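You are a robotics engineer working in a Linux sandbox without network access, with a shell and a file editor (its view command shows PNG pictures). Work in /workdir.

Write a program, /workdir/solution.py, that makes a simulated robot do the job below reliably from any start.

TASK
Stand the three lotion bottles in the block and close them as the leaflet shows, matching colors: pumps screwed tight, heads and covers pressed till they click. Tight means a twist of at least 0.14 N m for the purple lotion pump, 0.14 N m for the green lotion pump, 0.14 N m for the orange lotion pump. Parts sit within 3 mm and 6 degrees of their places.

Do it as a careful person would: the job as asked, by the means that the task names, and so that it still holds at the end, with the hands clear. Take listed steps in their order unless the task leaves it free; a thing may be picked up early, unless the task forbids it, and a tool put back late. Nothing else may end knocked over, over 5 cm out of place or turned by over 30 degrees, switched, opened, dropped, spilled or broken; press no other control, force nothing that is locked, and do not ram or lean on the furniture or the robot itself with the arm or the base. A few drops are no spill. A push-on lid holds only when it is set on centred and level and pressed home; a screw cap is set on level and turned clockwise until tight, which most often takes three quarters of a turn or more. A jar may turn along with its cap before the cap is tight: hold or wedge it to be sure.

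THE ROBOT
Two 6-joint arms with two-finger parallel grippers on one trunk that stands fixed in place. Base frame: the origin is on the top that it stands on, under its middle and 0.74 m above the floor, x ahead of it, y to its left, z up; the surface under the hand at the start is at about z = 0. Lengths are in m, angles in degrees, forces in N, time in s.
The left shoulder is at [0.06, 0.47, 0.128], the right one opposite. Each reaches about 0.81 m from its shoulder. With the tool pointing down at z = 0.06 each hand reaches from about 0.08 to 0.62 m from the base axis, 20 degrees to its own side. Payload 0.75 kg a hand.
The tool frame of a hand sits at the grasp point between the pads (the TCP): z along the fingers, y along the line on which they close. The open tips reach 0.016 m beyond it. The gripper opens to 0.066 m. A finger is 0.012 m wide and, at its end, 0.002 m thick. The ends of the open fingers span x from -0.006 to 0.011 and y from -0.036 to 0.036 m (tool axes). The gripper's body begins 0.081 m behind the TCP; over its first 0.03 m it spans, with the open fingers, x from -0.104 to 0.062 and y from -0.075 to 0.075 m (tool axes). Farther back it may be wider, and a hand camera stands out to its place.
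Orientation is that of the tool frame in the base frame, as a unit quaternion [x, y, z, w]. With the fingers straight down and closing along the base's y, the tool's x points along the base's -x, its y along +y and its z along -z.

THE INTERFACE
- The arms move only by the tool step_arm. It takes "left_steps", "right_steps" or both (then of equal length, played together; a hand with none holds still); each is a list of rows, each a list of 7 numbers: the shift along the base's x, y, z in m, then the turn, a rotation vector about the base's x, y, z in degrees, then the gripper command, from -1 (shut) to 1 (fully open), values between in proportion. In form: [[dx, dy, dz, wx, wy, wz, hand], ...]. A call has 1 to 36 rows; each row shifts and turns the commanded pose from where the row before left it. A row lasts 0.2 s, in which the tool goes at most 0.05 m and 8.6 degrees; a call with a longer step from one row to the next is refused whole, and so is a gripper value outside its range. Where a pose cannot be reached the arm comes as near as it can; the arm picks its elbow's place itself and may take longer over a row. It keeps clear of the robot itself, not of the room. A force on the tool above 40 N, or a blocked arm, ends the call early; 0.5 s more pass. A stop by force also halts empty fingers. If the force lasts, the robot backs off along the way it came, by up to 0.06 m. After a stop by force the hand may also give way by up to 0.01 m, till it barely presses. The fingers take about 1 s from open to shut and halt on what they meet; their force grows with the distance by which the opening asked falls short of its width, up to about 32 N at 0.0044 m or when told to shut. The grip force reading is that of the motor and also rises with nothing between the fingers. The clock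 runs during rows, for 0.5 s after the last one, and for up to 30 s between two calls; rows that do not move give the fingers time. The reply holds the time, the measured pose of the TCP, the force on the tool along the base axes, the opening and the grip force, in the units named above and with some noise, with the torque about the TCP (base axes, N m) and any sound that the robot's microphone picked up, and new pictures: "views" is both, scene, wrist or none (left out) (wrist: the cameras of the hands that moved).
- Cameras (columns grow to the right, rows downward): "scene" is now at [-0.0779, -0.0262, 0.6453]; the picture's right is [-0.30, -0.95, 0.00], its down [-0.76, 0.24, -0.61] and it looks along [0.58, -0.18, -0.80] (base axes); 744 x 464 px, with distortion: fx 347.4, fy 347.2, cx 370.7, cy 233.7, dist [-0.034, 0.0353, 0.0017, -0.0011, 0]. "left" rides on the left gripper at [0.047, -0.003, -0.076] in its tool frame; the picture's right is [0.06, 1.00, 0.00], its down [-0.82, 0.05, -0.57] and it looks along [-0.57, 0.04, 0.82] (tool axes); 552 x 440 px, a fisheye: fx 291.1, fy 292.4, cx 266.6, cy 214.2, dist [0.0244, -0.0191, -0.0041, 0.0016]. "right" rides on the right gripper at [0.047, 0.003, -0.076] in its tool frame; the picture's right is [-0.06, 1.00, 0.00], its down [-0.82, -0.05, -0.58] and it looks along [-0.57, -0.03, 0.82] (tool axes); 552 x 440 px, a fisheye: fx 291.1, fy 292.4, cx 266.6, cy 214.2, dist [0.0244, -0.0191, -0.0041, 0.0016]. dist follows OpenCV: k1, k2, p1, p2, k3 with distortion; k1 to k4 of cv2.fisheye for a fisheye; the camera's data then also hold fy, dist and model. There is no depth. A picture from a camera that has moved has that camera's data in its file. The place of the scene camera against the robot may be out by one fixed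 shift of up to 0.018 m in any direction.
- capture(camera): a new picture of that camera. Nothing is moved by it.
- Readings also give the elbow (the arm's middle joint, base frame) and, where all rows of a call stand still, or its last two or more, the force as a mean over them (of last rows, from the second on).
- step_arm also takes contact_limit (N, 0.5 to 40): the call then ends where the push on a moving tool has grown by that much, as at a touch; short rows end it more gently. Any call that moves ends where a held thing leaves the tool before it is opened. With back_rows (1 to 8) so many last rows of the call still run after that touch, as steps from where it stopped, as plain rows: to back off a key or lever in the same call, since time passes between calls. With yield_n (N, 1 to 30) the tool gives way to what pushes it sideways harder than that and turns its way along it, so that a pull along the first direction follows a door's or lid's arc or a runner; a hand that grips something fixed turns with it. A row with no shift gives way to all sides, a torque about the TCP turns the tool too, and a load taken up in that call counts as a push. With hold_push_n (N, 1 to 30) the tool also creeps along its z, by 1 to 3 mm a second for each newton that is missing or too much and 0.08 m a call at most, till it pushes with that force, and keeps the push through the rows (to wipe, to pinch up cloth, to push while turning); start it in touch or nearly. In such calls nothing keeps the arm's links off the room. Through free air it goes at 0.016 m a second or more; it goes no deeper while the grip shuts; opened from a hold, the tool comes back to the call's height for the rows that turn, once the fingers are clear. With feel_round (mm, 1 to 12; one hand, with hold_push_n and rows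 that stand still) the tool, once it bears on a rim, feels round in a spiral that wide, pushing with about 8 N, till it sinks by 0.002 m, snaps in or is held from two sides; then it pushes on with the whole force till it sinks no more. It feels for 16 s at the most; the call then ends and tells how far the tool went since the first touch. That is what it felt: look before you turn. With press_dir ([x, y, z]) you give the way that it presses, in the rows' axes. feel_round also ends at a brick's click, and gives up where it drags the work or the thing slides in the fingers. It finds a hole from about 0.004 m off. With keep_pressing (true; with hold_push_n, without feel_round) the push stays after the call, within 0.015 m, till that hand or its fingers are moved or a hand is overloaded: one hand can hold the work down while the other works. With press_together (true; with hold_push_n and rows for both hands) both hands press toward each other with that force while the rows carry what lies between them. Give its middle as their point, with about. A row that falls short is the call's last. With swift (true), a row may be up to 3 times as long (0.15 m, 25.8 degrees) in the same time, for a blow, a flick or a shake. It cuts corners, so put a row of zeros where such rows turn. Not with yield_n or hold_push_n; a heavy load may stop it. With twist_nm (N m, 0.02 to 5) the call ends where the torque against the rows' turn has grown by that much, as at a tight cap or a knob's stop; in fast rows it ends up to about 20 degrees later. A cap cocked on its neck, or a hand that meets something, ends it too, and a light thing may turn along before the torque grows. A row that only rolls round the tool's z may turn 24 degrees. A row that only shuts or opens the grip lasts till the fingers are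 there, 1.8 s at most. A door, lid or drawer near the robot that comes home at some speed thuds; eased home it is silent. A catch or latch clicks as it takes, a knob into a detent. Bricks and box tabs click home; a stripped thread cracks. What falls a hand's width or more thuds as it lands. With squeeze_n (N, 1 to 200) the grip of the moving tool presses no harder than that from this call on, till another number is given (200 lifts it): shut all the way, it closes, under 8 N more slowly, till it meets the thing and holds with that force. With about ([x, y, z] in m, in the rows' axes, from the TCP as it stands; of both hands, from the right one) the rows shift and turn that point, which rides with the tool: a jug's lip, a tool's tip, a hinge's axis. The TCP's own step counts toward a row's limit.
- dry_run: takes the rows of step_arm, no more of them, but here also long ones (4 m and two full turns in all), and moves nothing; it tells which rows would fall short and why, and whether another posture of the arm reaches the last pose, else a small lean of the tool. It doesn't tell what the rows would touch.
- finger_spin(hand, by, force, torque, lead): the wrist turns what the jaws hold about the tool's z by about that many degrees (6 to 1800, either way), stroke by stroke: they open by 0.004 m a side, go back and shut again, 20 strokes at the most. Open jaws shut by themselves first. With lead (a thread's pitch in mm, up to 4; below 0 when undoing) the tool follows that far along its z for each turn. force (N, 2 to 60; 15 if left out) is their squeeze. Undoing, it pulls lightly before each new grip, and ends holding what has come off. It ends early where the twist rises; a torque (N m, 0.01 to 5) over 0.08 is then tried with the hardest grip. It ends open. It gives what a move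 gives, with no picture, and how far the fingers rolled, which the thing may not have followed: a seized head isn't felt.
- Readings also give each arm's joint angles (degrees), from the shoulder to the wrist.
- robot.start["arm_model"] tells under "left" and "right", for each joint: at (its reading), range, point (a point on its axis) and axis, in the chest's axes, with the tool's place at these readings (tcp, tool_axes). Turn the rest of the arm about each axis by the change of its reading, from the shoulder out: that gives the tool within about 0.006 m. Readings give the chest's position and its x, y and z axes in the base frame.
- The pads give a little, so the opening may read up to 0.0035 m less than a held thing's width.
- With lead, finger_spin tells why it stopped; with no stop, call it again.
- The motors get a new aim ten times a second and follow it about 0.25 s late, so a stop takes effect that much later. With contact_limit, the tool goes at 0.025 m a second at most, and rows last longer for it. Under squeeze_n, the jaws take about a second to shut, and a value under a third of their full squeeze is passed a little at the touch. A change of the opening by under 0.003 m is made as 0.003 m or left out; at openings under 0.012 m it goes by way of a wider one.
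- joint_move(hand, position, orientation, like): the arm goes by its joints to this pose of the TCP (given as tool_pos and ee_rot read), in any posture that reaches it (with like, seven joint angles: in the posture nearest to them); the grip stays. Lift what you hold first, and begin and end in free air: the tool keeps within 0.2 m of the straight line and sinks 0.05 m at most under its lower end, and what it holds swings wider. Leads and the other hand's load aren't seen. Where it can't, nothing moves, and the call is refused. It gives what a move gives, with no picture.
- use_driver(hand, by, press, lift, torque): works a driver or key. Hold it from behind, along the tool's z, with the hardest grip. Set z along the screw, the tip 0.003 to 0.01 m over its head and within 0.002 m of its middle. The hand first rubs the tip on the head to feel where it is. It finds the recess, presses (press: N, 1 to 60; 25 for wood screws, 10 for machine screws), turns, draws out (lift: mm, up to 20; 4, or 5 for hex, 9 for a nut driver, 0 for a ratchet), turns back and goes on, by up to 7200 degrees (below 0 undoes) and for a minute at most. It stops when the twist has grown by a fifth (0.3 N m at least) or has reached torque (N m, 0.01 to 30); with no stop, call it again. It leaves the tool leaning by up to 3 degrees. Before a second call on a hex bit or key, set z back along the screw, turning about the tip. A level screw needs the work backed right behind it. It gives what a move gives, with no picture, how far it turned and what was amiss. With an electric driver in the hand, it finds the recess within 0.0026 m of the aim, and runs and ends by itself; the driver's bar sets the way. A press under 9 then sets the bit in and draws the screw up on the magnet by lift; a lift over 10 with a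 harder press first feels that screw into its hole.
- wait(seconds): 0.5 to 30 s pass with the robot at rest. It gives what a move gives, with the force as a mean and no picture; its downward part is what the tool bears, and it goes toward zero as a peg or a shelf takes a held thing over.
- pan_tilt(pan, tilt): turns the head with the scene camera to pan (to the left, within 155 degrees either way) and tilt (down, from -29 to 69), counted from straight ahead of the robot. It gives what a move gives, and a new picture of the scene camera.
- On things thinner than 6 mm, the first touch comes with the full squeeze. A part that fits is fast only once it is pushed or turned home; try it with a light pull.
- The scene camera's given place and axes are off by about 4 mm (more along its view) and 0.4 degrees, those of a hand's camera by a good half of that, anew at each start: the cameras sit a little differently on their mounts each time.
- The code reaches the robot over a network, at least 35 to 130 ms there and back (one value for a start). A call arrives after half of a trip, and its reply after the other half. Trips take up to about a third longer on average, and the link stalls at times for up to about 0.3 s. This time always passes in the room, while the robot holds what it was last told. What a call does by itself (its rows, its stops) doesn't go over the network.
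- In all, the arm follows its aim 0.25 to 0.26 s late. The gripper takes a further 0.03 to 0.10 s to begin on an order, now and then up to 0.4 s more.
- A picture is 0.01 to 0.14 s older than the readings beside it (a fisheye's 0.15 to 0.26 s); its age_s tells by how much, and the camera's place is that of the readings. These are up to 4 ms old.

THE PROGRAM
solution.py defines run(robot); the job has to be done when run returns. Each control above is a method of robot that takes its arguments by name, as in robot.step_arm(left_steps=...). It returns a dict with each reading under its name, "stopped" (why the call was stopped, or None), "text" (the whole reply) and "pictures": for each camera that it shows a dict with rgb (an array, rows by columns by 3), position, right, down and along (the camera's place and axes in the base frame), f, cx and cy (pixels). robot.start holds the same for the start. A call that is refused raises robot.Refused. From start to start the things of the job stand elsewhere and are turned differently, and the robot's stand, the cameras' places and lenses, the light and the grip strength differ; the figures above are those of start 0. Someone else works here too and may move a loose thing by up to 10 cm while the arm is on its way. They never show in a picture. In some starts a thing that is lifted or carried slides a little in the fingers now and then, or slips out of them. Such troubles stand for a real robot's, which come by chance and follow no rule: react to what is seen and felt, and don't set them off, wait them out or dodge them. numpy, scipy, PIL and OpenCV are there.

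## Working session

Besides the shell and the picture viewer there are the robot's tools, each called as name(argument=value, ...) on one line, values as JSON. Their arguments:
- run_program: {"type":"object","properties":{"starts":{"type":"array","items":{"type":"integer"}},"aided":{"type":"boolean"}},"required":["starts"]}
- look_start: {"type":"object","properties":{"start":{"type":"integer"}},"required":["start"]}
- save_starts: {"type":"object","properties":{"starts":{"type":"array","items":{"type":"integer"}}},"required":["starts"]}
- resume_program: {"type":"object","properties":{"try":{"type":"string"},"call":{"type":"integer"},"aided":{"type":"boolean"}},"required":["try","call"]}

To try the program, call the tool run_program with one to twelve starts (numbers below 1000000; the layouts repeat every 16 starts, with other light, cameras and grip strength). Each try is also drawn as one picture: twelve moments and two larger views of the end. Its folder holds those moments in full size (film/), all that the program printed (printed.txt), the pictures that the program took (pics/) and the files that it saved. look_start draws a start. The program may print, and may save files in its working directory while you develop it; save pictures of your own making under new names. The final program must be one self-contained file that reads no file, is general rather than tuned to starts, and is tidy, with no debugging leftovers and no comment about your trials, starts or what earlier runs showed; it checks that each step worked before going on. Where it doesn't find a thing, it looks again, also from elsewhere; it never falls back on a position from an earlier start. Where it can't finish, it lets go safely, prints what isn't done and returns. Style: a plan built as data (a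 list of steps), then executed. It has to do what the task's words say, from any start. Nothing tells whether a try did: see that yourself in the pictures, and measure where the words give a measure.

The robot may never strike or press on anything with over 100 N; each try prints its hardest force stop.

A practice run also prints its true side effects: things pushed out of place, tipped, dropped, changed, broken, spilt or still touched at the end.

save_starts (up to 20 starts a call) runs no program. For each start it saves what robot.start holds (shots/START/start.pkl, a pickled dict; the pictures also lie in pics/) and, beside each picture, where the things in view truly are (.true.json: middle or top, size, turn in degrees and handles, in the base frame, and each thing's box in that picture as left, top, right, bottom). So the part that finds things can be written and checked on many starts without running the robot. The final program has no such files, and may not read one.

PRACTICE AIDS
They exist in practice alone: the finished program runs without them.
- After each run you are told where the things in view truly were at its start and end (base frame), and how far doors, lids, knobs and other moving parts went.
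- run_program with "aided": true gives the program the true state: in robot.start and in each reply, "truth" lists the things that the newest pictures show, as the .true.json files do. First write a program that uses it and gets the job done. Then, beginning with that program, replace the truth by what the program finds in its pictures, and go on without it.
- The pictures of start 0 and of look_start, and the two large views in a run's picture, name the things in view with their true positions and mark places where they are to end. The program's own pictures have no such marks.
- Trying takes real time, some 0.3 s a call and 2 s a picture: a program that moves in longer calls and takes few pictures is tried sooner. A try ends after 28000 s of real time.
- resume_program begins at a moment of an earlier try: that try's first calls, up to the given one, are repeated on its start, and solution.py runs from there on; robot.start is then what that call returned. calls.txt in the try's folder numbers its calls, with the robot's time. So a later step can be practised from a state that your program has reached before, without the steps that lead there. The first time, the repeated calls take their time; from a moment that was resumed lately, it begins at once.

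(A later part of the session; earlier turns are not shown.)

```bash
cd /workdir && sed -n 301,560p src/g_steps.py; cat dev/notes.py dev/tail.py
```

```text
        arm.settle(tool, across, along)

    def grip(self, arm, part, width):
        arm.set_jaws(0, squeeze_n=part.shape.squeeze)
        if abs(arm.width + 0.001 - width) > 0.003:
            raise Trouble(f"the fingers did not close on the {part} as they should")

    def pick(self, part, direct=True):
        """Lifts the part with the grasp that its route begins with. Returns the site to take it to."""
        for _ in range(3):
            site, grasp, goal = self.planner(part).route(self.seat(part), direct)
            arm, part.T = self.call_in(grasp.hand), site.T
            tool = self.aim(arm, part, grasp.tool, grasp.opening)
            if norm(tool[:3, 3] - grasp.tool[:3, 3]) < 0.005:
                break
        else:
            raise Trouble(f"the {part} does not keep still")
        self.reach_for(arm, part, tool)
        self.grip(arm, part, grasp.width)
        tool = arm.pose
        grip = inv(tool) @ part.T
        grip[1, 3] -= carry(grip, grip[:3, 2] @ (PAD_MIDDLE * X + 0.01 * Z - grip[:3, 3]) * Z)[1]
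        self.hold, arm.load = Hold(arm, part, grip, grasp.width, unit(-tool[2, :3] * [1, 0, 1])), part.shape.weight
        for shift in site.way_out:
            arm.move(shifted(tool, shift), 0.006)
        self.check_hold(self.look(arm))
        return goal if np.isfinite(self.planner(part).release(self.hold, goal).cost) else self.spare_site()

    def spare_site(self):
        """The free spot on which the held part can best be set down."""
        planner = self.planner(self.hold.part)
        sites = planner.stations()
        costs = [planner.release(self.hold, site).cost for site in sites]
        if not np.isfinite(costs).any():
            raise Trouble(f"there is no room for the {self.hold.part}")
        return sites[np.argmin(costs)]

    def carry_to(self, site):
        """Takes the held part to above a site. Returns how to leave it there, and the view from above."""
        hold = self.hold
        for _ in range(3):
            release = self.planner(hold.part).release(hold, site)
            if not np.isfinite(release.cost):
                break
            placed = release.tool @ hold.grip
            self.travel(hold.arm, shifted(release.tool, site.way_out[-1]))
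            view = self.watch(hold.arm)
            if self.check_hold(view) < 0.005:
                release.tool = placed @ inv(hold.grip)
                return release, view
        raise Trouble(f"the {hold.part} sits badly in the fingers")

    def lower(self, arm, tool, above):
        """Goes straight down to a height over a tool pose, and arrives there going down."""
        arm.move(pose((*tool[:2, 3], arm.pose[2, 3] - 0.003), tool[:3, :3]), 0.003)
        arm.move(shifted(tool, (above + 0.006) * Z), 0.006)
        arm.settle(shifted(tool, (above + 0.005) * Z), 0.0006, 0.0015)
        arm.move(shifted(tool, above * Z), 0.002)

    def let_go(self, opening):
        """Opens the hand, draws it back and sees where the part has come to rest."""
        arm, part = self.hold.arm, self.hold.part
        part.T, tool = arm.pose @ self.hold.grip, arm.pose
        arm.set_jaws(opening)
        self.hold, arm.load = None, 0.0
        arm.move(withdrawn(part.shape, tool))
        return self.look(arm)

    def set_down(self, site):
        part = self.hold.part
        release, _ = self.carry_to(site)
        self.lower(self.hold.arm, release.tool, 0.0)
        placed = release.tool @ self.hold.grip
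        view = self.let_go(release.opening)
        part.T = placed
        self.refit(part, view, spread((2, 2, 8), (0.006, 0.006, 0.001)))

    def set_on(self, site):
        """Puts the held part into its pocket, or onto the part below it, feeling for the fit."""
        arm, part = self.hold.arm, self.hold.part
        seat, base, snaps = SEATS[part.kind], self.base(part), self.link.snaps
        for _ in range(3):
            release, view = self.carry_to(site)
            target = self.seat_pose(part, seat.loose)
            if base:
                with contextlib.suppress(Trouble):
                    self.refit(base, view, spread(0.5, (0.001, 0.001, 0.0005)))
                target = shifted(target, (base.middle - self.seat_pose(base)[:3, 3]) * [1, 1, 0])
            tool = view.to_arm @ target @ inv(site.T) @ release.tool
            self.lower(arm, tool, seat.entry - seat.loose + 0.002)
            reply = arm.push(seat.push, feel_round=3)
            clicked = self.link.snaps > snaps
            self.note("felt", part, arm.pose, 0, tool, reply)
            if clicked or arm.pose[2, 3] - tool[2, 3] < (seat.entry - seat.loose) / 2:
                break
            arm.move(shifted(arm.pose, site.way_out[-1] - (seat.entry - seat.loose) * Z), 0.006)
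        else:
            raise Trouble(f"the {part} does not go in")
        view = self.let_go(release.opening)
        part.gap = 0 if clicked else seat.loose
        part.T = self.seat_pose(part, part.gap)
        self.refit(part, view, spread(2, (0.001, 0.001, 0.006)))
        if not self.is_set_on(part):
            raise Trouble(f"the {part} does not sit right")
        part.done = clicked or base is None

    def recover(self):
        """Sets down what a hand holds, and takes both hands out of the way."""
        hold = self.hold
        if hold and hold.is_firm and "left the tool" not in str(self.link.state["stopped"]):
            with contextlib.suppress(Trouble):
                self.put_away(hold)
        if self.hold:
            self.hold, hold.part.T = None, None
        for arm in self.arms.values():
            arm.load = 0.0
            with contextlib.suppress(Trouble):
                if arm.opening == 0 and arm.width > 0.002:
                    arm.set_jaws(min(arm.width + 0.012, FULL_OPENING))
                if arm.pose[2, 3] < 0.17:
                    arm.move(arm.pose @ pose(-0.04 * Z))

    def put_away(self, hold):
        release = self.planner(hold.part).release(hold, self.spare_site())
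        self.travel(hold.arm, shifted(release.tool, 0.035 * Z))
        hold.arm.move(release.tool, 0.003, may_stop=True)
        self.let_go(release.opening)

    # ------------------------------------------------------------ the steps of the plan

    def set_aside(self, part):
        """Moves a part to a free spot while it can still be reached."""
        self.set_down(self.pick(part, direct=False))

    def place(self, part):
        for _ in range(5):
            if self.is_set_on(part):
                part.done |= part.kind == "bottle"
                return
            site = self.pick(part)
            (self.set_on if site.seat else self.set_down)(site)
        raise Trouble(f"the {part} did not get to its place")

    def stroke(self, part):
        """Grips the pump and turns it as far as the wrist goes. Returns the angle, and whether the twist stopped it."""
        part.T = self.seat_pose(part, max(part.gap, 0))
        hand, tools = self.planner(part).stroke(self.seat_pose(part)[:3, 3])
        arm, width = self.call_in(hand), part.shape.grips[0][2]
        aimed = self.aim(arm, part, tools[0], width + 0.016)
        if part.quality < 0.25 or not self.is_set_on(part):
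            raise Trouble(f"the {part} does not sit right")
        tools = tools + pose((aimed - tools[0])[:3, 3] * [1, 1, 0]) - np.eye(4)
        self.reach_for(arm, part, tools[0], 0.0012, 0.003)
        path = arm.pose @ inv(tools[0]) @ tools
        twists = arm.commands(arm.leading(arm.joint_path(path[1:])))
        self.grip(arm, part, width)
        reply = arm.play(twists, may_stop=True, twist_nm=TWIST, hold_push_n=3, press_dir=[0, 0, -1])
        done = norm(arm.pose[:3, 0] - path[:, :3, 0]).argmin()
        self.note("stroke", part, arm.pose, done * 7.5, path[done], reply)
        angle = ANGLES[done] - ANGLES[0]
        part.gap -= PITCH * angle / (2 * np.pi)
        arm.set_jaws(width + 0.016)
        arm.move(withdrawn(part.shape, tools[done], 0.5))
        arm.move(arm.eased(withdrawn(part.shape, tools[done])))
        return angle, "torque grew" in str(reply["stopped"])

    def screw(self, part):
        """Turns the pump clockwise, stroke by stroke, until it is down and resists the full twist twice running."""
        stalls = 0
        for _ in range(16):
            angle, stalled = self.stroke(part)
            stalls = stalled * (1 + stalls * (angle < 30 * DEG))
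            if stalls == 2:
                break
        else:
            raise Trouble(f"the {part} does not tighten")
        if part.gap > 0.0018:
            raise Trouble(f"the {part} is not screwed down")
        part.T, part.done = self.seat_pose(part), True

    def press(self, part):
        """Presses on the part with shut fingers, harder each time, until it clicks."""
        if part.done:
            return
        site = Site(pose(part.middle), np.array([0.02 * Z]), 31 * DEG, True)
        tips = np.array([grasp_pose((part.shape.top + 0.001, 0), 0, lean) for lean in ANGLES[20:29]])
        grasp = self.planner(part).choose(site, (site.T @ about_axis(part.shape) @ tips[:, None]).reshape(-1, 4, 4), 0)
        if not np.isfinite(grasp.cost):
            raise Trouble(f"no hand can press the {part}")
        arm, snaps = self.call_in(grasp.hand), self.link.snaps
        arm.opening = 0
        self.travel(arm, shifted(grasp.tool, 0.025 * Z))
        self.lower(arm, grasp.tool, 0.002)
        for force in (15, 23, MOST_PRESS):
            if self.link.snaps == snaps:
                self.note("press", part, arm.pose, force, grasp.tool, arm.push(force, 12))
        arm.move(shifted(arm.pose, 0.03 * Z))
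        if self.link.snaps == snaps and part.gap > 0.001:
            raise Trouble(f"the {part} did not click")
        part.T, part.gap, part.done = self.seat_pose(part), 0, True

    def note(self, *things):
        pass

    # ------------------------------------------------------------ the plan

    def in_the_way(self):
        """The loose parts that will be much harder to take once the bottles stand in the block."""
        bottles = [p for p in self.parts.values() if p.kind == "bottle" and not p.done]
        standing = [s.placed(self.seat_pose(p)) for p in bottles for s in p.shape.solids]
        near = [p for p in self.parts.values() if p.kind != "bottle" and p.T is not None and not self.is_set_on(p)
                and any(s.distance(p.middle) < 0.1 for s in standing)]
        return [p for p in near if self.planner(p, standing).difficulty > max(self.planner(p).difficulty + 0.4, 0.9)]

    def is_due(self, part):
        """Whether the part is still to be done, and neither it nor a part below it has been given up."""
        base = self.base(part)
        return not part.done and part.failures < TRIES and (base is None or base.done or self.is_due(base))

    def plan(self):
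        """The steps that are left, in the leaflet's order; within a kind, the easiest part goes first."""
        steps = [Step("set_aside", part) for part in self.in_the_way() if part.failures < 2]
        for kind, actions in RECIPE:
            parts = [p for p in self.parts.values() if p.kind == kind and self.is_due(p)]
            parts.sort(key=lambda p: (p.failures, 9 if p.T is None else self.planner(p).difficulty))
            steps += [Step(action, part) for part in parts for action in actions]
        return steps

    def execute(self, steps):
        for step in steps:
            try:
                if step.part.T is None:
                    raise Trouble(f"the {step.part} was not found")
                self.note("step", step.part, step.action)
                getattr(self, step.action)(step.part)
            except Trouble:
                step.part.failures += 1
                raise

    def work(self):
        """Looks, plans and acts until a last look shows that nothing is left to do."""
        for attempt in range(ROUNDS):
            try:
                self.survey(attempt)
                steps = self.plan()
                if not steps:
                    break
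                self.execute(steps)
            except Trouble as trouble:
                print(f"Looking again: {trouble}.")
                self.recover()
        for arm in self.arms.values():
            with contextlib.suppress(Trouble):
                self.park(arm)
        left = [str(part) for part in self.parts.values() if not part.done]
        print("Not done: " + ", ".join(left) + "." if left else "All three bottles are closed.")


def run(robot):
    Job(robot).work()


def install_notes(out, count, keep=None):
    import builtins
    def f(v, k=1e3): return "[" + " ".join("%.1f" % x for x in np.asarray(v) * k) + "]"
    def tw(A, B): t = twist_between(A, B); return f(t[3:]) + f(t[:3], 1 / DEG)
    def say(*a): builtins.print(count(), *a, file=out)
    def note(self, what, part, *a):
        if keep: keep(self, what, part, *a)
        t = "t%.0f" % self.link.state["time"]
        if what == "step": say(t, "=====", a[0], part)
        elif what in ("refit", "confirm"): say(what, part, "q%.2f" % a[1], tw(part.T, a[0]))
        elif what == "found": say(what, part, "q%.2f m%.1f" % (a[1], a[2]), f(part.middle), "tilt %.0f" % (np.arccos(min(part.T[2, 2], 1)) / DEG))
        elif what == "hold": R = pose(turn=self.hold.arm.pose[:3, :3].T); say(what, part, "q%.2f" % a[1], "tool axes", tw(R @ a[2], R @ a[0]), "w%.1f" % (self.hold.arm.width * 1e3))
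        else:
            r = a[3]; h = [h for h in HANDS if norm(self.arms[h].pose[:3, 3] - a[0][:3, 3]) < .03][0]
            say(t, what, part, "%.0f" % a[1], tw(a[2], a[0]), "F", r[h + "_force"], "T", r[h + "_torque"], "heard", r.get("heard"), "|", str(r["stopped"])[:150])
    Job.note = note
    def wrapm(cls, name, after):
        old = getattr(cls, "_" + name, None) or getattr(cls, name); setattr(cls, "_" + name, old)
        def g(self, *a, **k):
            n = count()
            try: r = old(self, *a, **k)
            except Trouble as e:
                say("   trouble in", name, ":", e); raise
            after(self, r, count() - n, *a, **k); return r
        setattr(cls, name, g)
    L = lambda T: "%.0f" % (np.sign(-T[2, 0]) * np.arccos(min(1, -T[2, 2])) / DEG)
    wrapm(Arm, "settle", lambda s, r, n, T, *a, **k: say("   settle", n, tw(T, s.pose)))
    wrapm(Arm, "move", lambda s, r, n, T, *a, **k: say("   move", tw(T, s.pose), r[s.hand + "_force"]))
    wrapm(Job, "travel", lambda s, r, n, arm, T, *a, **k: say("   travel", arm.hand, f(T[:3, 3]), tw(T, arm.pose)))
    wrapm(Job, "look", lambda s, v, n, arm: say("   look", int(v.aligned), " ".join("%s %d/%d" % (k[:2], m.sum(), len(m)) for k, m in v.met.items() if len(m)), "stray", tw(arm.pose, v.to_arm @ arm.pose)))
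    wrapm(Planner, "route", lambda s, r, n, *a, **k: say("route", s.part, r[1].hand, "lean", L(r[1].tool), "w%.0f o%.0f c%.2f" % (r[1].width * 1e3, r[1].opening * 1e3, r[1].cost), "slide" * (len(r[0].way_out) > 1), "-> seat" if r[2].seat else "-> " + f(r[2].T[:3, 3]) + " up%.0f" % r[2].T[2, 2]))
    wrapm(Job, "carry_to", lambda s, r, n, site: say("release lean", L(r[0].tool), "c%.2f" % r[0].cost, "q", f(s.hold.arm.q, 1 / DEG)))
    wrapm(Job, "execute", lambda *a, **k: None); wrapm(Job, "survey", lambda *a, **k: say("##### surveyed"))
    wrapm(Planner, "stroke", lambda s, r, n, *a: say("strokeplan", r[0], "lean", L(r[1][0]), "count", len(r[1])))


# ---- dev only
import pickle as _pickle, traceback as _tb, time as _time, sys as _sys, zlib as _zlib
_OUT = None
class _Rec:
    def __init__(s, robot):
        s.r = robot; s.Refused = robot.Refused; s.start = robot.start; s.log = [("start", {}, s.strip(robot.start))]
    def strip(s, r):
        r = dict(r); r["pictures"] = {c: {k: v for k, v in p.items() if k != "rgb"} for c, p in (r.get("pictures") or {}).items()}; return r
    def __getattr__(s, name):
        def f(**kw):
            try: r = getattr(s.r, name)(**kw)
            except s.r.Refused as e:
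                s.log.append((name, kw, {"refused": str(e)})); raise
            s.log.append((name, kw, s.strip(r)))
            if len(s.log) % 100 == 0: s.save()
            return r
        return f
    def save(s): _pickle.dump(s.log, open("log.pkl", "wb"))
_run = run
def run(robot):
    global _OUT
    rec = _Rec(robot); _OUT = open("dbg.txt", "w", buffering=1)
    cases, raw = [], {}
    count = {c: len([1 for p in [robot.start] if c in p["pictures"]]) for c in ("left", "right", "scene")}
    _init, _fit = View.__init__, fit
    def init(s, c, p, q=None):
        _init(s, c, p, q); s.key = (c, sum(c in r.get("pictures", {}) for _, _, r in rec.log) - 1); s.picture = {k: v for k, v in p.items() if k != "rgb"}
    View.__init__ = init
    S = lambda l: [(s.T, s.half, s.round, s.colour) for s in l]
    def V(v):
        raw[v.key] = dict(camera=v.camera, picture=v.picture, q=v.q, usable=_zlib.compress(np.packbits(v.usable).tobytes()), white=v.white, screens=S(v.screens)); return v.key, v.T
    def fit2(part, T, vs, solids, prior, *a):
        r = _fit(part, T, vs, solids, prior, *a); f = _sys._getframe(1).f_code.co_name
        if f in ("refit", "confirm") or f == "<genexpr>" and _sys._getframe(2).f_code.co_name == "best_fit" and len(cases) < 1500:
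            cases.append(dict(call=len(rec.log) - 1, what=f, colour=part.colour, kind=part.kind, T=T, views=[V(v) for v in vs], solids=S(solids), prior=prior, result=r))
        return r
    globals()["fit"] = fit2
    states = []
    def keep(job, what, part, *a):
        if what == "step": states.append((len(rec.log) - 1, a[0], str(part), job.calibration.x.copy(), job.calibration.P.astype(np.float32), [(p.colour, p.kind, p.T, p.done) for p in job.parts.values()]))
    install_notes(_OUT, lambda: len(rec.log) - 1, keep)
    try: _run(rec)
    except Exception: _tb.print_exc(); _tb.print_exc(file=_OUT)
    finally: rec.save(); _pickle.dump((cases, raw, states), open("cases.pkl", "wb")); print("cpu %.0f calls %d" % (_time.process_time(), len(rec.log)))
```

```bash
cd /workdir && for s in 51 52 56 61; do echo "== $s"; cat runs/027_start$s/printed.txt; grep -n "trouble" runs/027_start$s/dbg.txt; done; cat dev/dbg.sh; cat dev/truth.py; cat dev/t37.py | head -40
```

```text
== 51
Looking again: the green head is not where it should be.
All three bottles are closed.
cpu 107 calls 618
423:387    trouble in execute : the green head is not where it should be
630:580    trouble in travel : the left arm has no free way
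== 52
Looking again: the orange cover is not where it should be.
All three bottles are closed.
cpu 112 calls 678
475:438    trouble in execute : the orange cover is not where it should be
484:448    trouble in travel : the left arm has no free way
688:650    trouble in travel : the left arm has no free way
708:670    trouble in travel : the right arm has no free way
== 56
Looking again: the hand could not be brought into place.
All three bottles are closed.
cpu 225 calls 736
79:71    trouble in settle : the hand could not be brought into place
80:71    trouble in execute : the hand could not be brought into place
768:721    trouble in travel : the right arm has no free way
== 61
Looking again: the orange pump is not where it should be.
Looking again: the orange cover is not where it should be.
All three bottles are closed.
cpu 147 calls 639
163:146    trouble in execute : the orange pump is not where it should be
579:518    trouble in execute : the orange cover is not where it should be
615:559    trouble in travel : the right arm has no free way
667:608    trouble in travel : the left arm has no free way
#!/bin/bash
# dbg.sh RUN FROM TO : log lines between two calls, without survey noise
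awk -v a=$2 -v b=$3 '$1>=a && $1<=b' /workdir/runs/$1*/dbg.txt | cut -c1-${4:-190}
import sys,pickle,numpy as np
run,a,b=sys.argv[1],int(sys.argv[2]),int(sys.argv[3]); log=pickle.load(open(f'/workdir/runs/{run}/log.pkl','rb')); last={}
for i,(n,kw,r) in enumerate(log[:b+1]):
    for t in r.get('truth') or []:
        c=np.r_[np.array(t['centre'])*1e3,t.get('yaw',0)]; o=last.get(t['name'])
        if o is not None and i>=a and (np.abs(c-o[1])[:3].max()>1.6) and all(w in t['name'] for w in sys.argv[4:]): print(o[0],'->',i,t['name'],o[1].round(),c.round())
        last[t['name']]=(i,c)
"""t37.py RUN:CALL ... : crops of the fits made at these calls (start pose, result)"""
from caselib import *
ims=[]
for a in sys.argv[1:]:
    run,call=a.split(':')[:2]; cases,view,_=load_cases(run)
    sel=[c for c in cases if c['call']==int(call) and all(w in (c['what'],c['kind'],c['colour']) for w in a.split(':')[2:])]
    for c in sel[:2]:
        part=Part(c['colour'],c['kind']); v=view(*c['views'][0]); S=US(c['solids'])
        for T in (None,c['result'][0]) if c is sel[0] else (c['result'][0],):
            im,px=crop(v,c['T'][:3,3],.04,260)
            if T is not None:
                for e in outline(part,T,v,S): cv2.circle(im,tuple((px(e[:3])*4).round().astype(int)),4,(0,0,255) if e[9] else (255,255,0) if e[10] else (0,255,255),-1,cv2.LINE_AA,2)
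                text(im,'%s %s q%.2f'%(call,c['kind'],c['result'][1]))
            ims.append(im)
sheet([ims[i:i+6] for i in range(0,len(ims),6)])
```

```bash
cd /workdir && python3 dev/truth.py 027_start51 0 400 green head; sh dev/dbg.sh 027_start51 378 388; echo; python3 dev/truth.py 027_start52 0 450 orange cover;  sh dev/dbg.sh 027_start52 430 439; echo; python3 dev/truth.py 027_start61 0 160 orange pump; sh dev/dbg.sh 027_start61 138 147;  python3 dev/truth.py 027_start61 0 530 orange cover; sh dev/dbg.sh 027_start61 510 519; echo; sh dev/dbg.sh 027_start56 55 75
```

```text
103 -> 104 green pump head [ 137.  271.    9. -174.] [ 139.  210.    9. -177.]
379    settle 3 [-0.2 0.1 -0.3][0.1 0.1 -0.1]
380    move [-0.4 -0.1 0.4][0.0 -0.1 -0.2] [0.3, -0.3, 2.3]
382 t993 felt purple head 0 [0.4 -0.4 -2.0][-0.3 -1.0 -0.2] F [-1.1, 1.4, 4.7] T [-0.07, -0.03, -0.03] heard snap | stopped in row 10 (left hand): it sank and bears again, or is held from tw
384    move [0.5 -0.2 1.0][-0.1 0.0 0.1] [0.2, -1.3, -2.5]
385    look 1 bl 194/199 bo 49/49 ra 7/8 stray [-0.0 -0.1 -0.2][-0.0 0.0 -0.0]
385 refit purple head q0.68 [0.2 0.1 0.9][0.0 -0.1 -0.0]
385 t998 ===== press purple head
385 t998 ===== place green head
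385 route green head left lean -3 w17 o35 c0.02  -> seat
386    travel left [135.5 272.0 59.0] [0.8 0.2 -0.7][0.1 -0.1 0.4]
387    look 1 bl 3/3 bo 43/46 ra 11/22 stray [-0.1 0.0 -0.0][0.0 0.0 0.0]
387 refit green head q0.00 [0.0 0.0 0.0][0.0 0.0 0.0]
387    trouble in execute : the green head is not where it should be
388    move [0.1 0.5 -1.1][-0.1 -0.1 -0.3] [0.9, -1.0, -2.5]

436 -> 437 orange pump cover [ 215. -197.   28.  -76.] [ 292. -169.   28.  -78.]
430    move [1.2 0.8 1.6][-0.1 0.1 0.3] [2.5, -2.4, 1.2]
432 t1152 felt green head 0 [-0.2 0.2 -2.5][-1.3 -1.2 0.2] F [-2.6, 3.4, -1.5] T [-0.09, -0.08, 0.02] heard snap | stopped in row 10 (left hand): it sank and bears again, or is held from two
434    move [1.1 -0.6 -2.6][-0.1 0.2 0.0] [-3.4, 5.7, -3.5]
435    look 1 bl 179/186 bo 46/51 ra 30/39 stray [-0.0 0.0 -0.2][0.0 -0.0 -0.0]
435 refit green head q0.65 [-0.0 -0.0 -0.3][-0.1 -0.1 -0.0]
435 t1157 ===== press green head
435 t1157 ===== place orange cover
435 route orange cover right lean 15 w30 o48 c0.01  -> seat
436    travel left [300.0 420.0 250.0] [-0.6 0.4 -0.7][0.4 0.6 -0.5]
437    travel right [211.7 -208.7 75.1] [-0.3 0.8 1.3][-0.1 -0.2 0.2]
438    look 1 bl 87/116 bo 36/38 ra 44/61 stray [0.0 -0.2 0.1][-0.0 -0.0 -0.0]
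438 refit orange cover q0.00 [0.0 0.0 0.0][0.0 0.0 0.0]
438    trouble in execute : the orange cover is not where it should be
439    move [-1.1 0.2 -1.4][0.1 0.0 -0.1] [0.6, 0.3, -2.6]

130 -> 131 orange lotion pump [ 336. -110.   66.  -90.] [ 340. -108.  142.  -90.]
132 -> 133 orange lotion pump [ 340. -108.  142.  -90.] [326. -11. 164. -58.]
134 -> 135 orange lotion pump [326. -11. 164. -58.] [324. -10. 159. -58.]
135 -> 136 orange lotion pump [324. -10. 159. -58.] [324. -10. 101. -58.]
136 -> 137 orange lotion pump [324. -10. 101. -58.] [324.  -9. 105. -58.]
137 -> 138 orange lotion pump [324.  -9. 105. -58.] [324. -10. 101. -58.]
139 -> 140 orange lotion pump [325. -10. 102. -58.] [326. -10.  97. -58.]
140 -> 141 orange lotion pump [326. -10.  97. -58.] [326.  -9.  86. -56.]
139    settle 3 [0.2 -0.3 -0.6][-0.4 0.4 -0.3]
140    move [0.9 -0.1 -0.6][-0.1 0.3 0.2] [2.2, 5.5, 0.2]
143 t481 felt orange pump 0 [0.7 0.2 -0.7][2.4 -1.0 0.2] F [0.5, 4.2, 11.6] T [-0.14, -0.01, 0.02] heard None | None
145    move [1.3 0.4 5.3][0.6 -0.1 -0.2] [-0.5, -0.8, -3.0]
146    look 1 bl 136/143 bo 61/61 ra 30/39 stray [0.1 0.2 0.0][-0.0 -0.0 0.0]
146 refit orange pump q0.33 [-0.3 0.1 1.1][0.1 -0.1 0.0]
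146    trouble in execute : the orange pump is not where it should be
147    move [-0.6 0.6 0.2][-0.2 0.2 -0.1] [-0.1, 0.2, -2.9]
510 t1384 press purple cover 15 [0.9 0.2 3.2][0.1 0.1 0.0] F [-0.5, 1.9, 16.9] T [0.03, -0.01, 0.01] heard None | None
513 t1390 press purple cover 23 [0.7 0.4 -0.8][-0.5 -0.4 0.2] F [-2.3, 3.0, 24.9] T [0.28, 0.2, -0.01] heard snap | None
514    move [0.2 -0.4 -4.4][0.2 0.3 0.1] [0.2, 0.4, -2.4]
514 t1392 ===== place orange cover
514 route orange cover right lean 14 w30 o48 c0.07  -> seat
515    travel left [300.0 420.0 250.0] [0.4 0.9 -0.9][0.2 0.4 -0.2]
517    travel right [184.8 -289.8 65.1] [-0.8 -1.3 1.3][-0.6 0.8 -0.3]
518    look 0 bo 0/8 stray [-0.0 0.0 0.0][-0.0 0.0 -0.0]
518 refit orange cover q0.30 [-0.1 -0.9 0.1][0.1 -0.0 0.1]
518    trouble in execute : the orange cover is not where it should be
519    move [-0.7 -0.6 0.6][0.3 0.0 0.5] [-0.1, 0.0, -2.2]

55    travel right [533.8 -166.1 70.4] [2.7 -4.2 4.0][0.1 0.3 -0.1]
56    look 0 bo 18/18 ra 10/18 stray [0.0 0.0 0.0][0.0 -0.0 0.0]
58    travel right [330.7 -337.0 42.2] [-1.9 3.7 -0.9][-0.2 0.6 0.5]
59    look 1 bl 167/253 bo 56/62 ra 57/89 stray [0.1 -0.0 -0.3][-0.0 0.0 -0.0]
59 found purple cover q0.62 m1.5 [330.7 -270.7 16.1] tilt 89
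59 found purple head q0.62 m1.0 [268.7 0.2 19.1] tilt 1
59 found purple pump q0.61 m1.0 [201.1 -260.3 16.6] tilt 91
59 found purple bottle q0.58 m1.4 [461.1 190.3 45.4] tilt 1
59 found green cover q0.43 m0.8 [521.6 -208.6 16.3] tilt 88
59 found green head q0.64 m1.0 [146.7 205.0 9.4] tilt 3
59 found green pump q0.62 m1.0 [332.1 -63.3 25.6] tilt 89
60    travel right [300.0 -420.0 250.0] [1.2 -1.2 -1.0][-0.3 0.8 0.1]
61    travel left [94.1 244.9 87.1] [0.4 2.2 1.0][-0.2 -0.3 0.2]
62    look 1 bl 114/136 bo 14/25 ra 1/1 stray [0.1 -0.0 0.2][-0.0 -0.0 0.0]
63    travel left [54.8 247.9 47.9] [-0.3 -0.8 0.6][0.3 -0.0 0.0]
64    look 1 bl 198/229 bo 5/10 ra 3/3 stray [0.0 -0.0 -0.0][0.0 0.0 0.0]
64 found green bottle q0.60 m0.8 [118.7 230.7 21.8] tilt 91
64 found orange cover q0.57 m1.0 [190.3 -71.4 27.7] tilt 0
64 found orange head q0.57 m1.0 [253.2 -45.0 19.0] tilt 2
64 found orange pump q0.62 m1.0 [425.3 -3.9 25.9] tilt 91
64 found orange bottle q0.61 m0.7 [420.6 289.6 45.6] tilt 0
64 ##### surveyed
64 t258 ===== set_aside green pump
64 route green pump left lean 30 w30 o37 c1.93 slide -> [230.0 200.0 25.4] up0
66    travel left [344.1 -44.0 70.0] [-1.1 -0.5 0.7][0.2 0.1 -0.2]
67    look 1 bl 53/79 bo 3/3 ra 56/64 stray [-0.1 -0.0 0.2][-0.0 0.0 0.0]
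67 refit green pump q0.72 [0.1 0.2 -0.0][-0.1 0.1 -0.8]
68    move [0.5 -0.5 4.7][-0.4 -0.3 0.2] [-2.7, 2.7, 0.8]
68    settle 0 [0.5 -0.5 4.7][-0.4 -0.3 0.2]
69    move [-0.1 -2.9 4.0][-0.4 -0.2 0.2] [-4.1, 8.6, 2.3]
71    trouble in settle : the hand could not be brought into place
71    trouble in execute : the hand could not be brought into place
72    move [3.7 -0.7 7.1][-0.8 -0.9 -0.1] [2.4, -5.2, -0.7]
73    travel left [300.0 420.0 250.0] [0.5 0.2 -4.1][-0.4 0.6 0.1]
```

```bash
cd /workdir/dev && python3 t37.py 027_start61:146 027_start61:518 027_start56:67; cd ..; grep "refit" runs/027_start61/dbg.txt | awk '{print $3,$4,$5}' | tr '\n' ';'
```

```text
purple bottle q0.53;purple bottle q0.41;orange bottle q0.56;orange bottle q0.63;green bottle q0.61;green bottle q0.49;orange pump q0.60;orange bottle q0.58;orange pump q0.33;purple pump q0.76;purple bottle q0.71;purple pump q0.79;purple pump q0.50;purple pump q0.47;purple pump q0.48;purple pump q0.49;green pump q0.67;green bottle q0.59;green pump q0.71;green pump q0.52;green pump q0.53;green pump q0.55;green pump q0.54;orange pump q0.49;orange pump q0.45;orange pump q0.45;orange pump q0.46;purple head q0.55;purple pump q0.38;purple head q0.65;orange head q0.51;orange pump q0.33;orange head q0.48;green head q0.68;green pump q0.42;green head q0.48;green cover q0.59;green head q0.33;green cover q0.58;purple cover q0.54;purple cover q0.53;purple cover q0.52;purple head q0.19;purple cover q0.66;orange cover q0.30;orange cover q0.52;orange head q0.09;orange cover q0.71;
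```

View /workdir/tmp/m1.png

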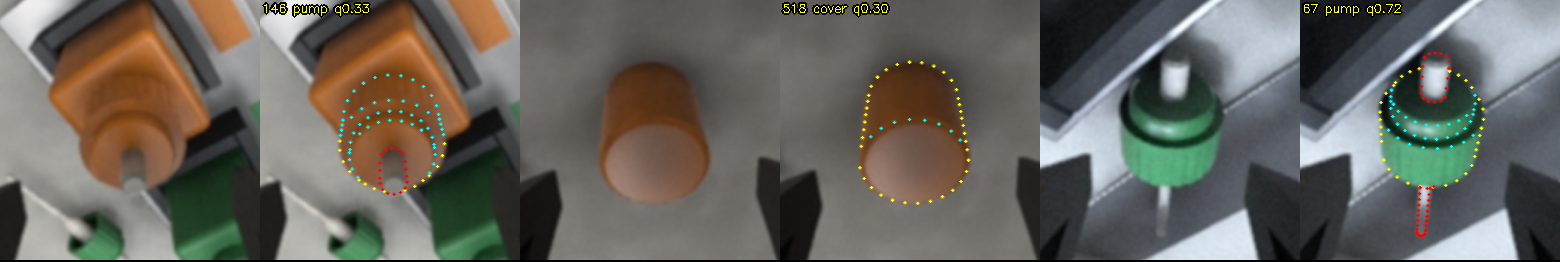

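```bash
cd /workdir && cat runs/027_start*/dbg.txt | grep " refit " | awk '{q=substr($5,2)+0; if (q<0.4) print}' | cut -c1-120 | sort -k5 | head -90; echo; cat runs/027_start*/dbg.txt | grep " confirm " | awk '{q=substr($5,2)+0; if (q<0.5) print}' | cut -c1-120 | sort -k5 | head -30;  echo; cat runs/027_start*/dbg.txt | grep " found " | awk '{q=substr($5,2)+0; if (q<0.52) print}' | cut -c1-120 | sort -k5 | head -30
```

```text
252 refit purple bottle q0.00 [0.0 0.0 0.0][0.0 0.0 0.0]
317 refit green bottle q0.00 [0.0 0.0 0.0][0.0 0.0 0.0]
343 refit green bottle q0.00 [0.0 0.0 0.0][0.0 0.0 0.0]
387 refit green head q0.00 [0.0 0.0 0.0][0.0 0.0 0.0]
438 refit orange cover q0.00 [0.0 0.0 0.0][0.0 0.0 0.0]
475 refit orange head q0.00 [0.0 0.0 0.0][0.0 0.0 0.0]
547 refit orange head q0.00 [0.0 0.0 0.0][0.0 0.0 0.0]
585 refit green head q0.00 [0.0 0.0 0.0][0.0 0.0 0.0]
610 refit orange head q0.00 [0.0 0.0 0.0][0.0 0.0 0.0]
666 refit purple head q0.00 [0.0 0.0 0.0][0.0 0.0 0.0]
171 refit orange bottle q0.07 [0.2 0.0 0.0][-0.0 0.0 0.0]
578 refit orange head q0.09 [0.0 -0.0 0.0][-0.0 -0.0 -0.0]
474 refit green head q0.10 [0.0 0.0 0.0][0.0 0.0 -0.0]
536 refit purple head q0.11 [0.0 -0.0 0.0][-0.0 -0.0 -0.0]
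510 refit purple head q0.14 [0.0 0.0 -0.0][0.0 -0.0 0.0]
438 refit orange head q0.16 [0.0 0.0 0.0][0.0 -0.0 -0.0]
492 refit purple head q0.19 [0.0 0.0 0.0][0.0 -0.0 0.0]
513 refit orange head q0.22 [-0.0 0.1 0.0][0.0 0.0 -0.0]
567 refit orange head q0.22 [-0.1 0.1 0.0][0.0 -0.0 0.0]
482 refit green pump q0.23 [-0.0 0.0 0.0][0.0 -0.0 -0.0]
498 refit purple head q0.23 [0.1 -0.1 0.0][-0.0 -0.0 -0.0]
516 refit purple head q0.24 [0.0 0.0 0.0][0.0 -0.0 -0.0]
563 refit green head q0.25 [-0.0 -0.2 0.0][-0.0 0.0 -0.0]
214 refit green bottle q0.25 [-0.2 -0.2 0.0][0.0 -0.0 -0.0]
508 refit purple head q0.25 [0.1 0.1 -0.0][0.0 -0.0 0.0]
564 refit orange head q0.27 [0.1 0.0 0.0][-0.0 -0.0 -0.0]
431 refit orange head q0.29 [-0.0 0.0 -0.0][0.0 0.0 0.0]
413 refit green bottle q0.29 [0.1 -0.3 0.0][0.0 0.0 -0.0]
518 refit orange cover q0.30 [-0.1 -0.9 0.1][0.1 -0.0 0.1]
448 refit green head q0.33 [-0.1 0.1 -0.0][-0.0 -0.0 -0.0]
146 refit orange pump q0.33 [-0.3 0.1 1.1][0.1 -0.1 0.0]
408 refit orange pump q0.33 [0.1 -0.1 0.0][0.0 -0.0 0.0]
606 refit orange head q0.34 [0.1 -0.1 0.0][-0.0 -0.0 -0.0]
594 refit purple head q0.35 [0.1 0.0 0.0][0.0 -0.0 -0.0]
392 refit orange pump q0.36 [0.0 0.0 0.0][0.0 0.0 -0.0]
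500 refit green head q0.36 [0.1 -0.1 0.0][0.0 0.0 0.0]
530 refit purple head q0.37 [0.2 0.1 0.0][-0.0 -0.0 0.0]
551 refit green cover q0.38 [-0.0 0.2 0.1][0.0 0.4 0.4]
559 refit purple head q0.38 [-0.1 0.4 0.1][-0.0 0.0 0.0]
382 refit purple pump q0.38 [0.1 0.3 0.0][-0.0 0.0 -0.0]
285 refit purple bottle q0.38 [0.4 -0.5 -0.0][-0.0 0.0 0.0]
519 refit orange head q0.39 [0.2 0.1 0.0][0.0 -0.0 -0.0]

437 confirm green head q0.00 [0.0 0.0 0.0][0.0 0.0 0.0]
484 confirm orange cover q0.00 [0.0 0.0 0.0][0.0 0.0 0.0]

59 found green cover q0.43 m0.8 [521.6 -208.6 16.3] tilt 88
56 found orange pump q0.49 m1.0 [337.7 -110.2 85.7] tilt 0
56 found orange pump q0.50 m1.0 [337.1 -106.6 85.9] tilt 0
```

```bash
cd /workdir && cp -r src tmp/src_027 && cat dev/ed.py && awk 'length>120 {print FILENAME": "FNR": "length}' src/*.py; python3 -m pyflakes --version; python3 -m pycodestyle --version; grep -n "self.note" src/*.py
```

```text
import glob
def sub(a,b,n=1):
    """replace text in whichever source file holds it"""
    fs=[f for f in sorted(glob.glob('/workdir/src/[a-g]_*.py')) if a in open(f).read()]
    total=sum(open(f).read().count(a) for f in fs)
    assert total and (n==0 or total==n),(total,a)
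    for f in fs: s=open(f).read(); open(f,'w').write(s.replace(a,b))
def between(a,z,b):
    """replace from the start of a up to (not including) z"""
    fs=[f for f in sorted(glob.glob('/workdir/src/[a-g]_*.py')) if a in open(f).read()]; assert len(fs)==1,(fs,a)
    s=open(fs[0]).read(); assert s.count(a)==1,a; i=s.index(a); j=s.index(z,i+1) if z else len(s); open(fs[0],'w').write(s[:i]+b+s[j:])
src/d_parts.py: 20: 122
src/d_parts.py: 32: 122
src/d_parts.py: 83: 121
src/d_parts.py: 281: 124
src/f_plan.py: 72: 129
src/f_plan.py: 168: 123
src/f_plan.py: 261: 121
src/f_plan.py: 269: 121
src/f_plan.py: 288: 132
src/f_plan.py: 289: 128
src/f_plan.py: 303: 124
src/g_steps.py: 21: 124
src/g_steps.py: 100: 125
src/g_steps.py: 185: 131
src/g_steps.py: 232: 123
src/g_steps.py:168:        self.note("refit", part, T, quality)
src/g_steps.py:190:        self.note("hold", part, T, quality, tool @ hold.grip)
src/g_steps.py:197:                self.note("hold", part, slid, better, tool @ hold.grip)
src/g_steps.py:259:        self.note("confirm", part, T, quality)
src/g_steps.py:284:            self.note("found", part, part.T, part.quality, orient(part, views, self.solids(part)))
src/g_steps.py:393:            self.note("felt", part, arm.pose, 0, tool, reply)
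src/g_steps.py:459:        self.note("stroke", part, arm.pose, done * 7.5, path[done], reply)
src/g_steps.py:496:                self.note("press", part, arm.pose, force, grasp.tool, arm.push(force, 12))
src/g_steps.py:534:                self.note("step", step.part, step.action)
python3.13: No module named pyflakes
python3.13: No module named pycodestyle
```

```bash
cd /workdir; cat dev/allfake.sh
```

```text
export OMP_NUM_THREADS=1 OPENBLAS_NUM_THREADS=1
(timeout 550 python3 fake.py $1 > ../tmp/o1 2>&1 & timeout 550 python3 fake.py $2 > ../tmp/o2 2>&1; wait); cat ../tmp/o1 ../tmp/o2 | sed -z 's/All three bottles are closed.\n/ok/g'
```

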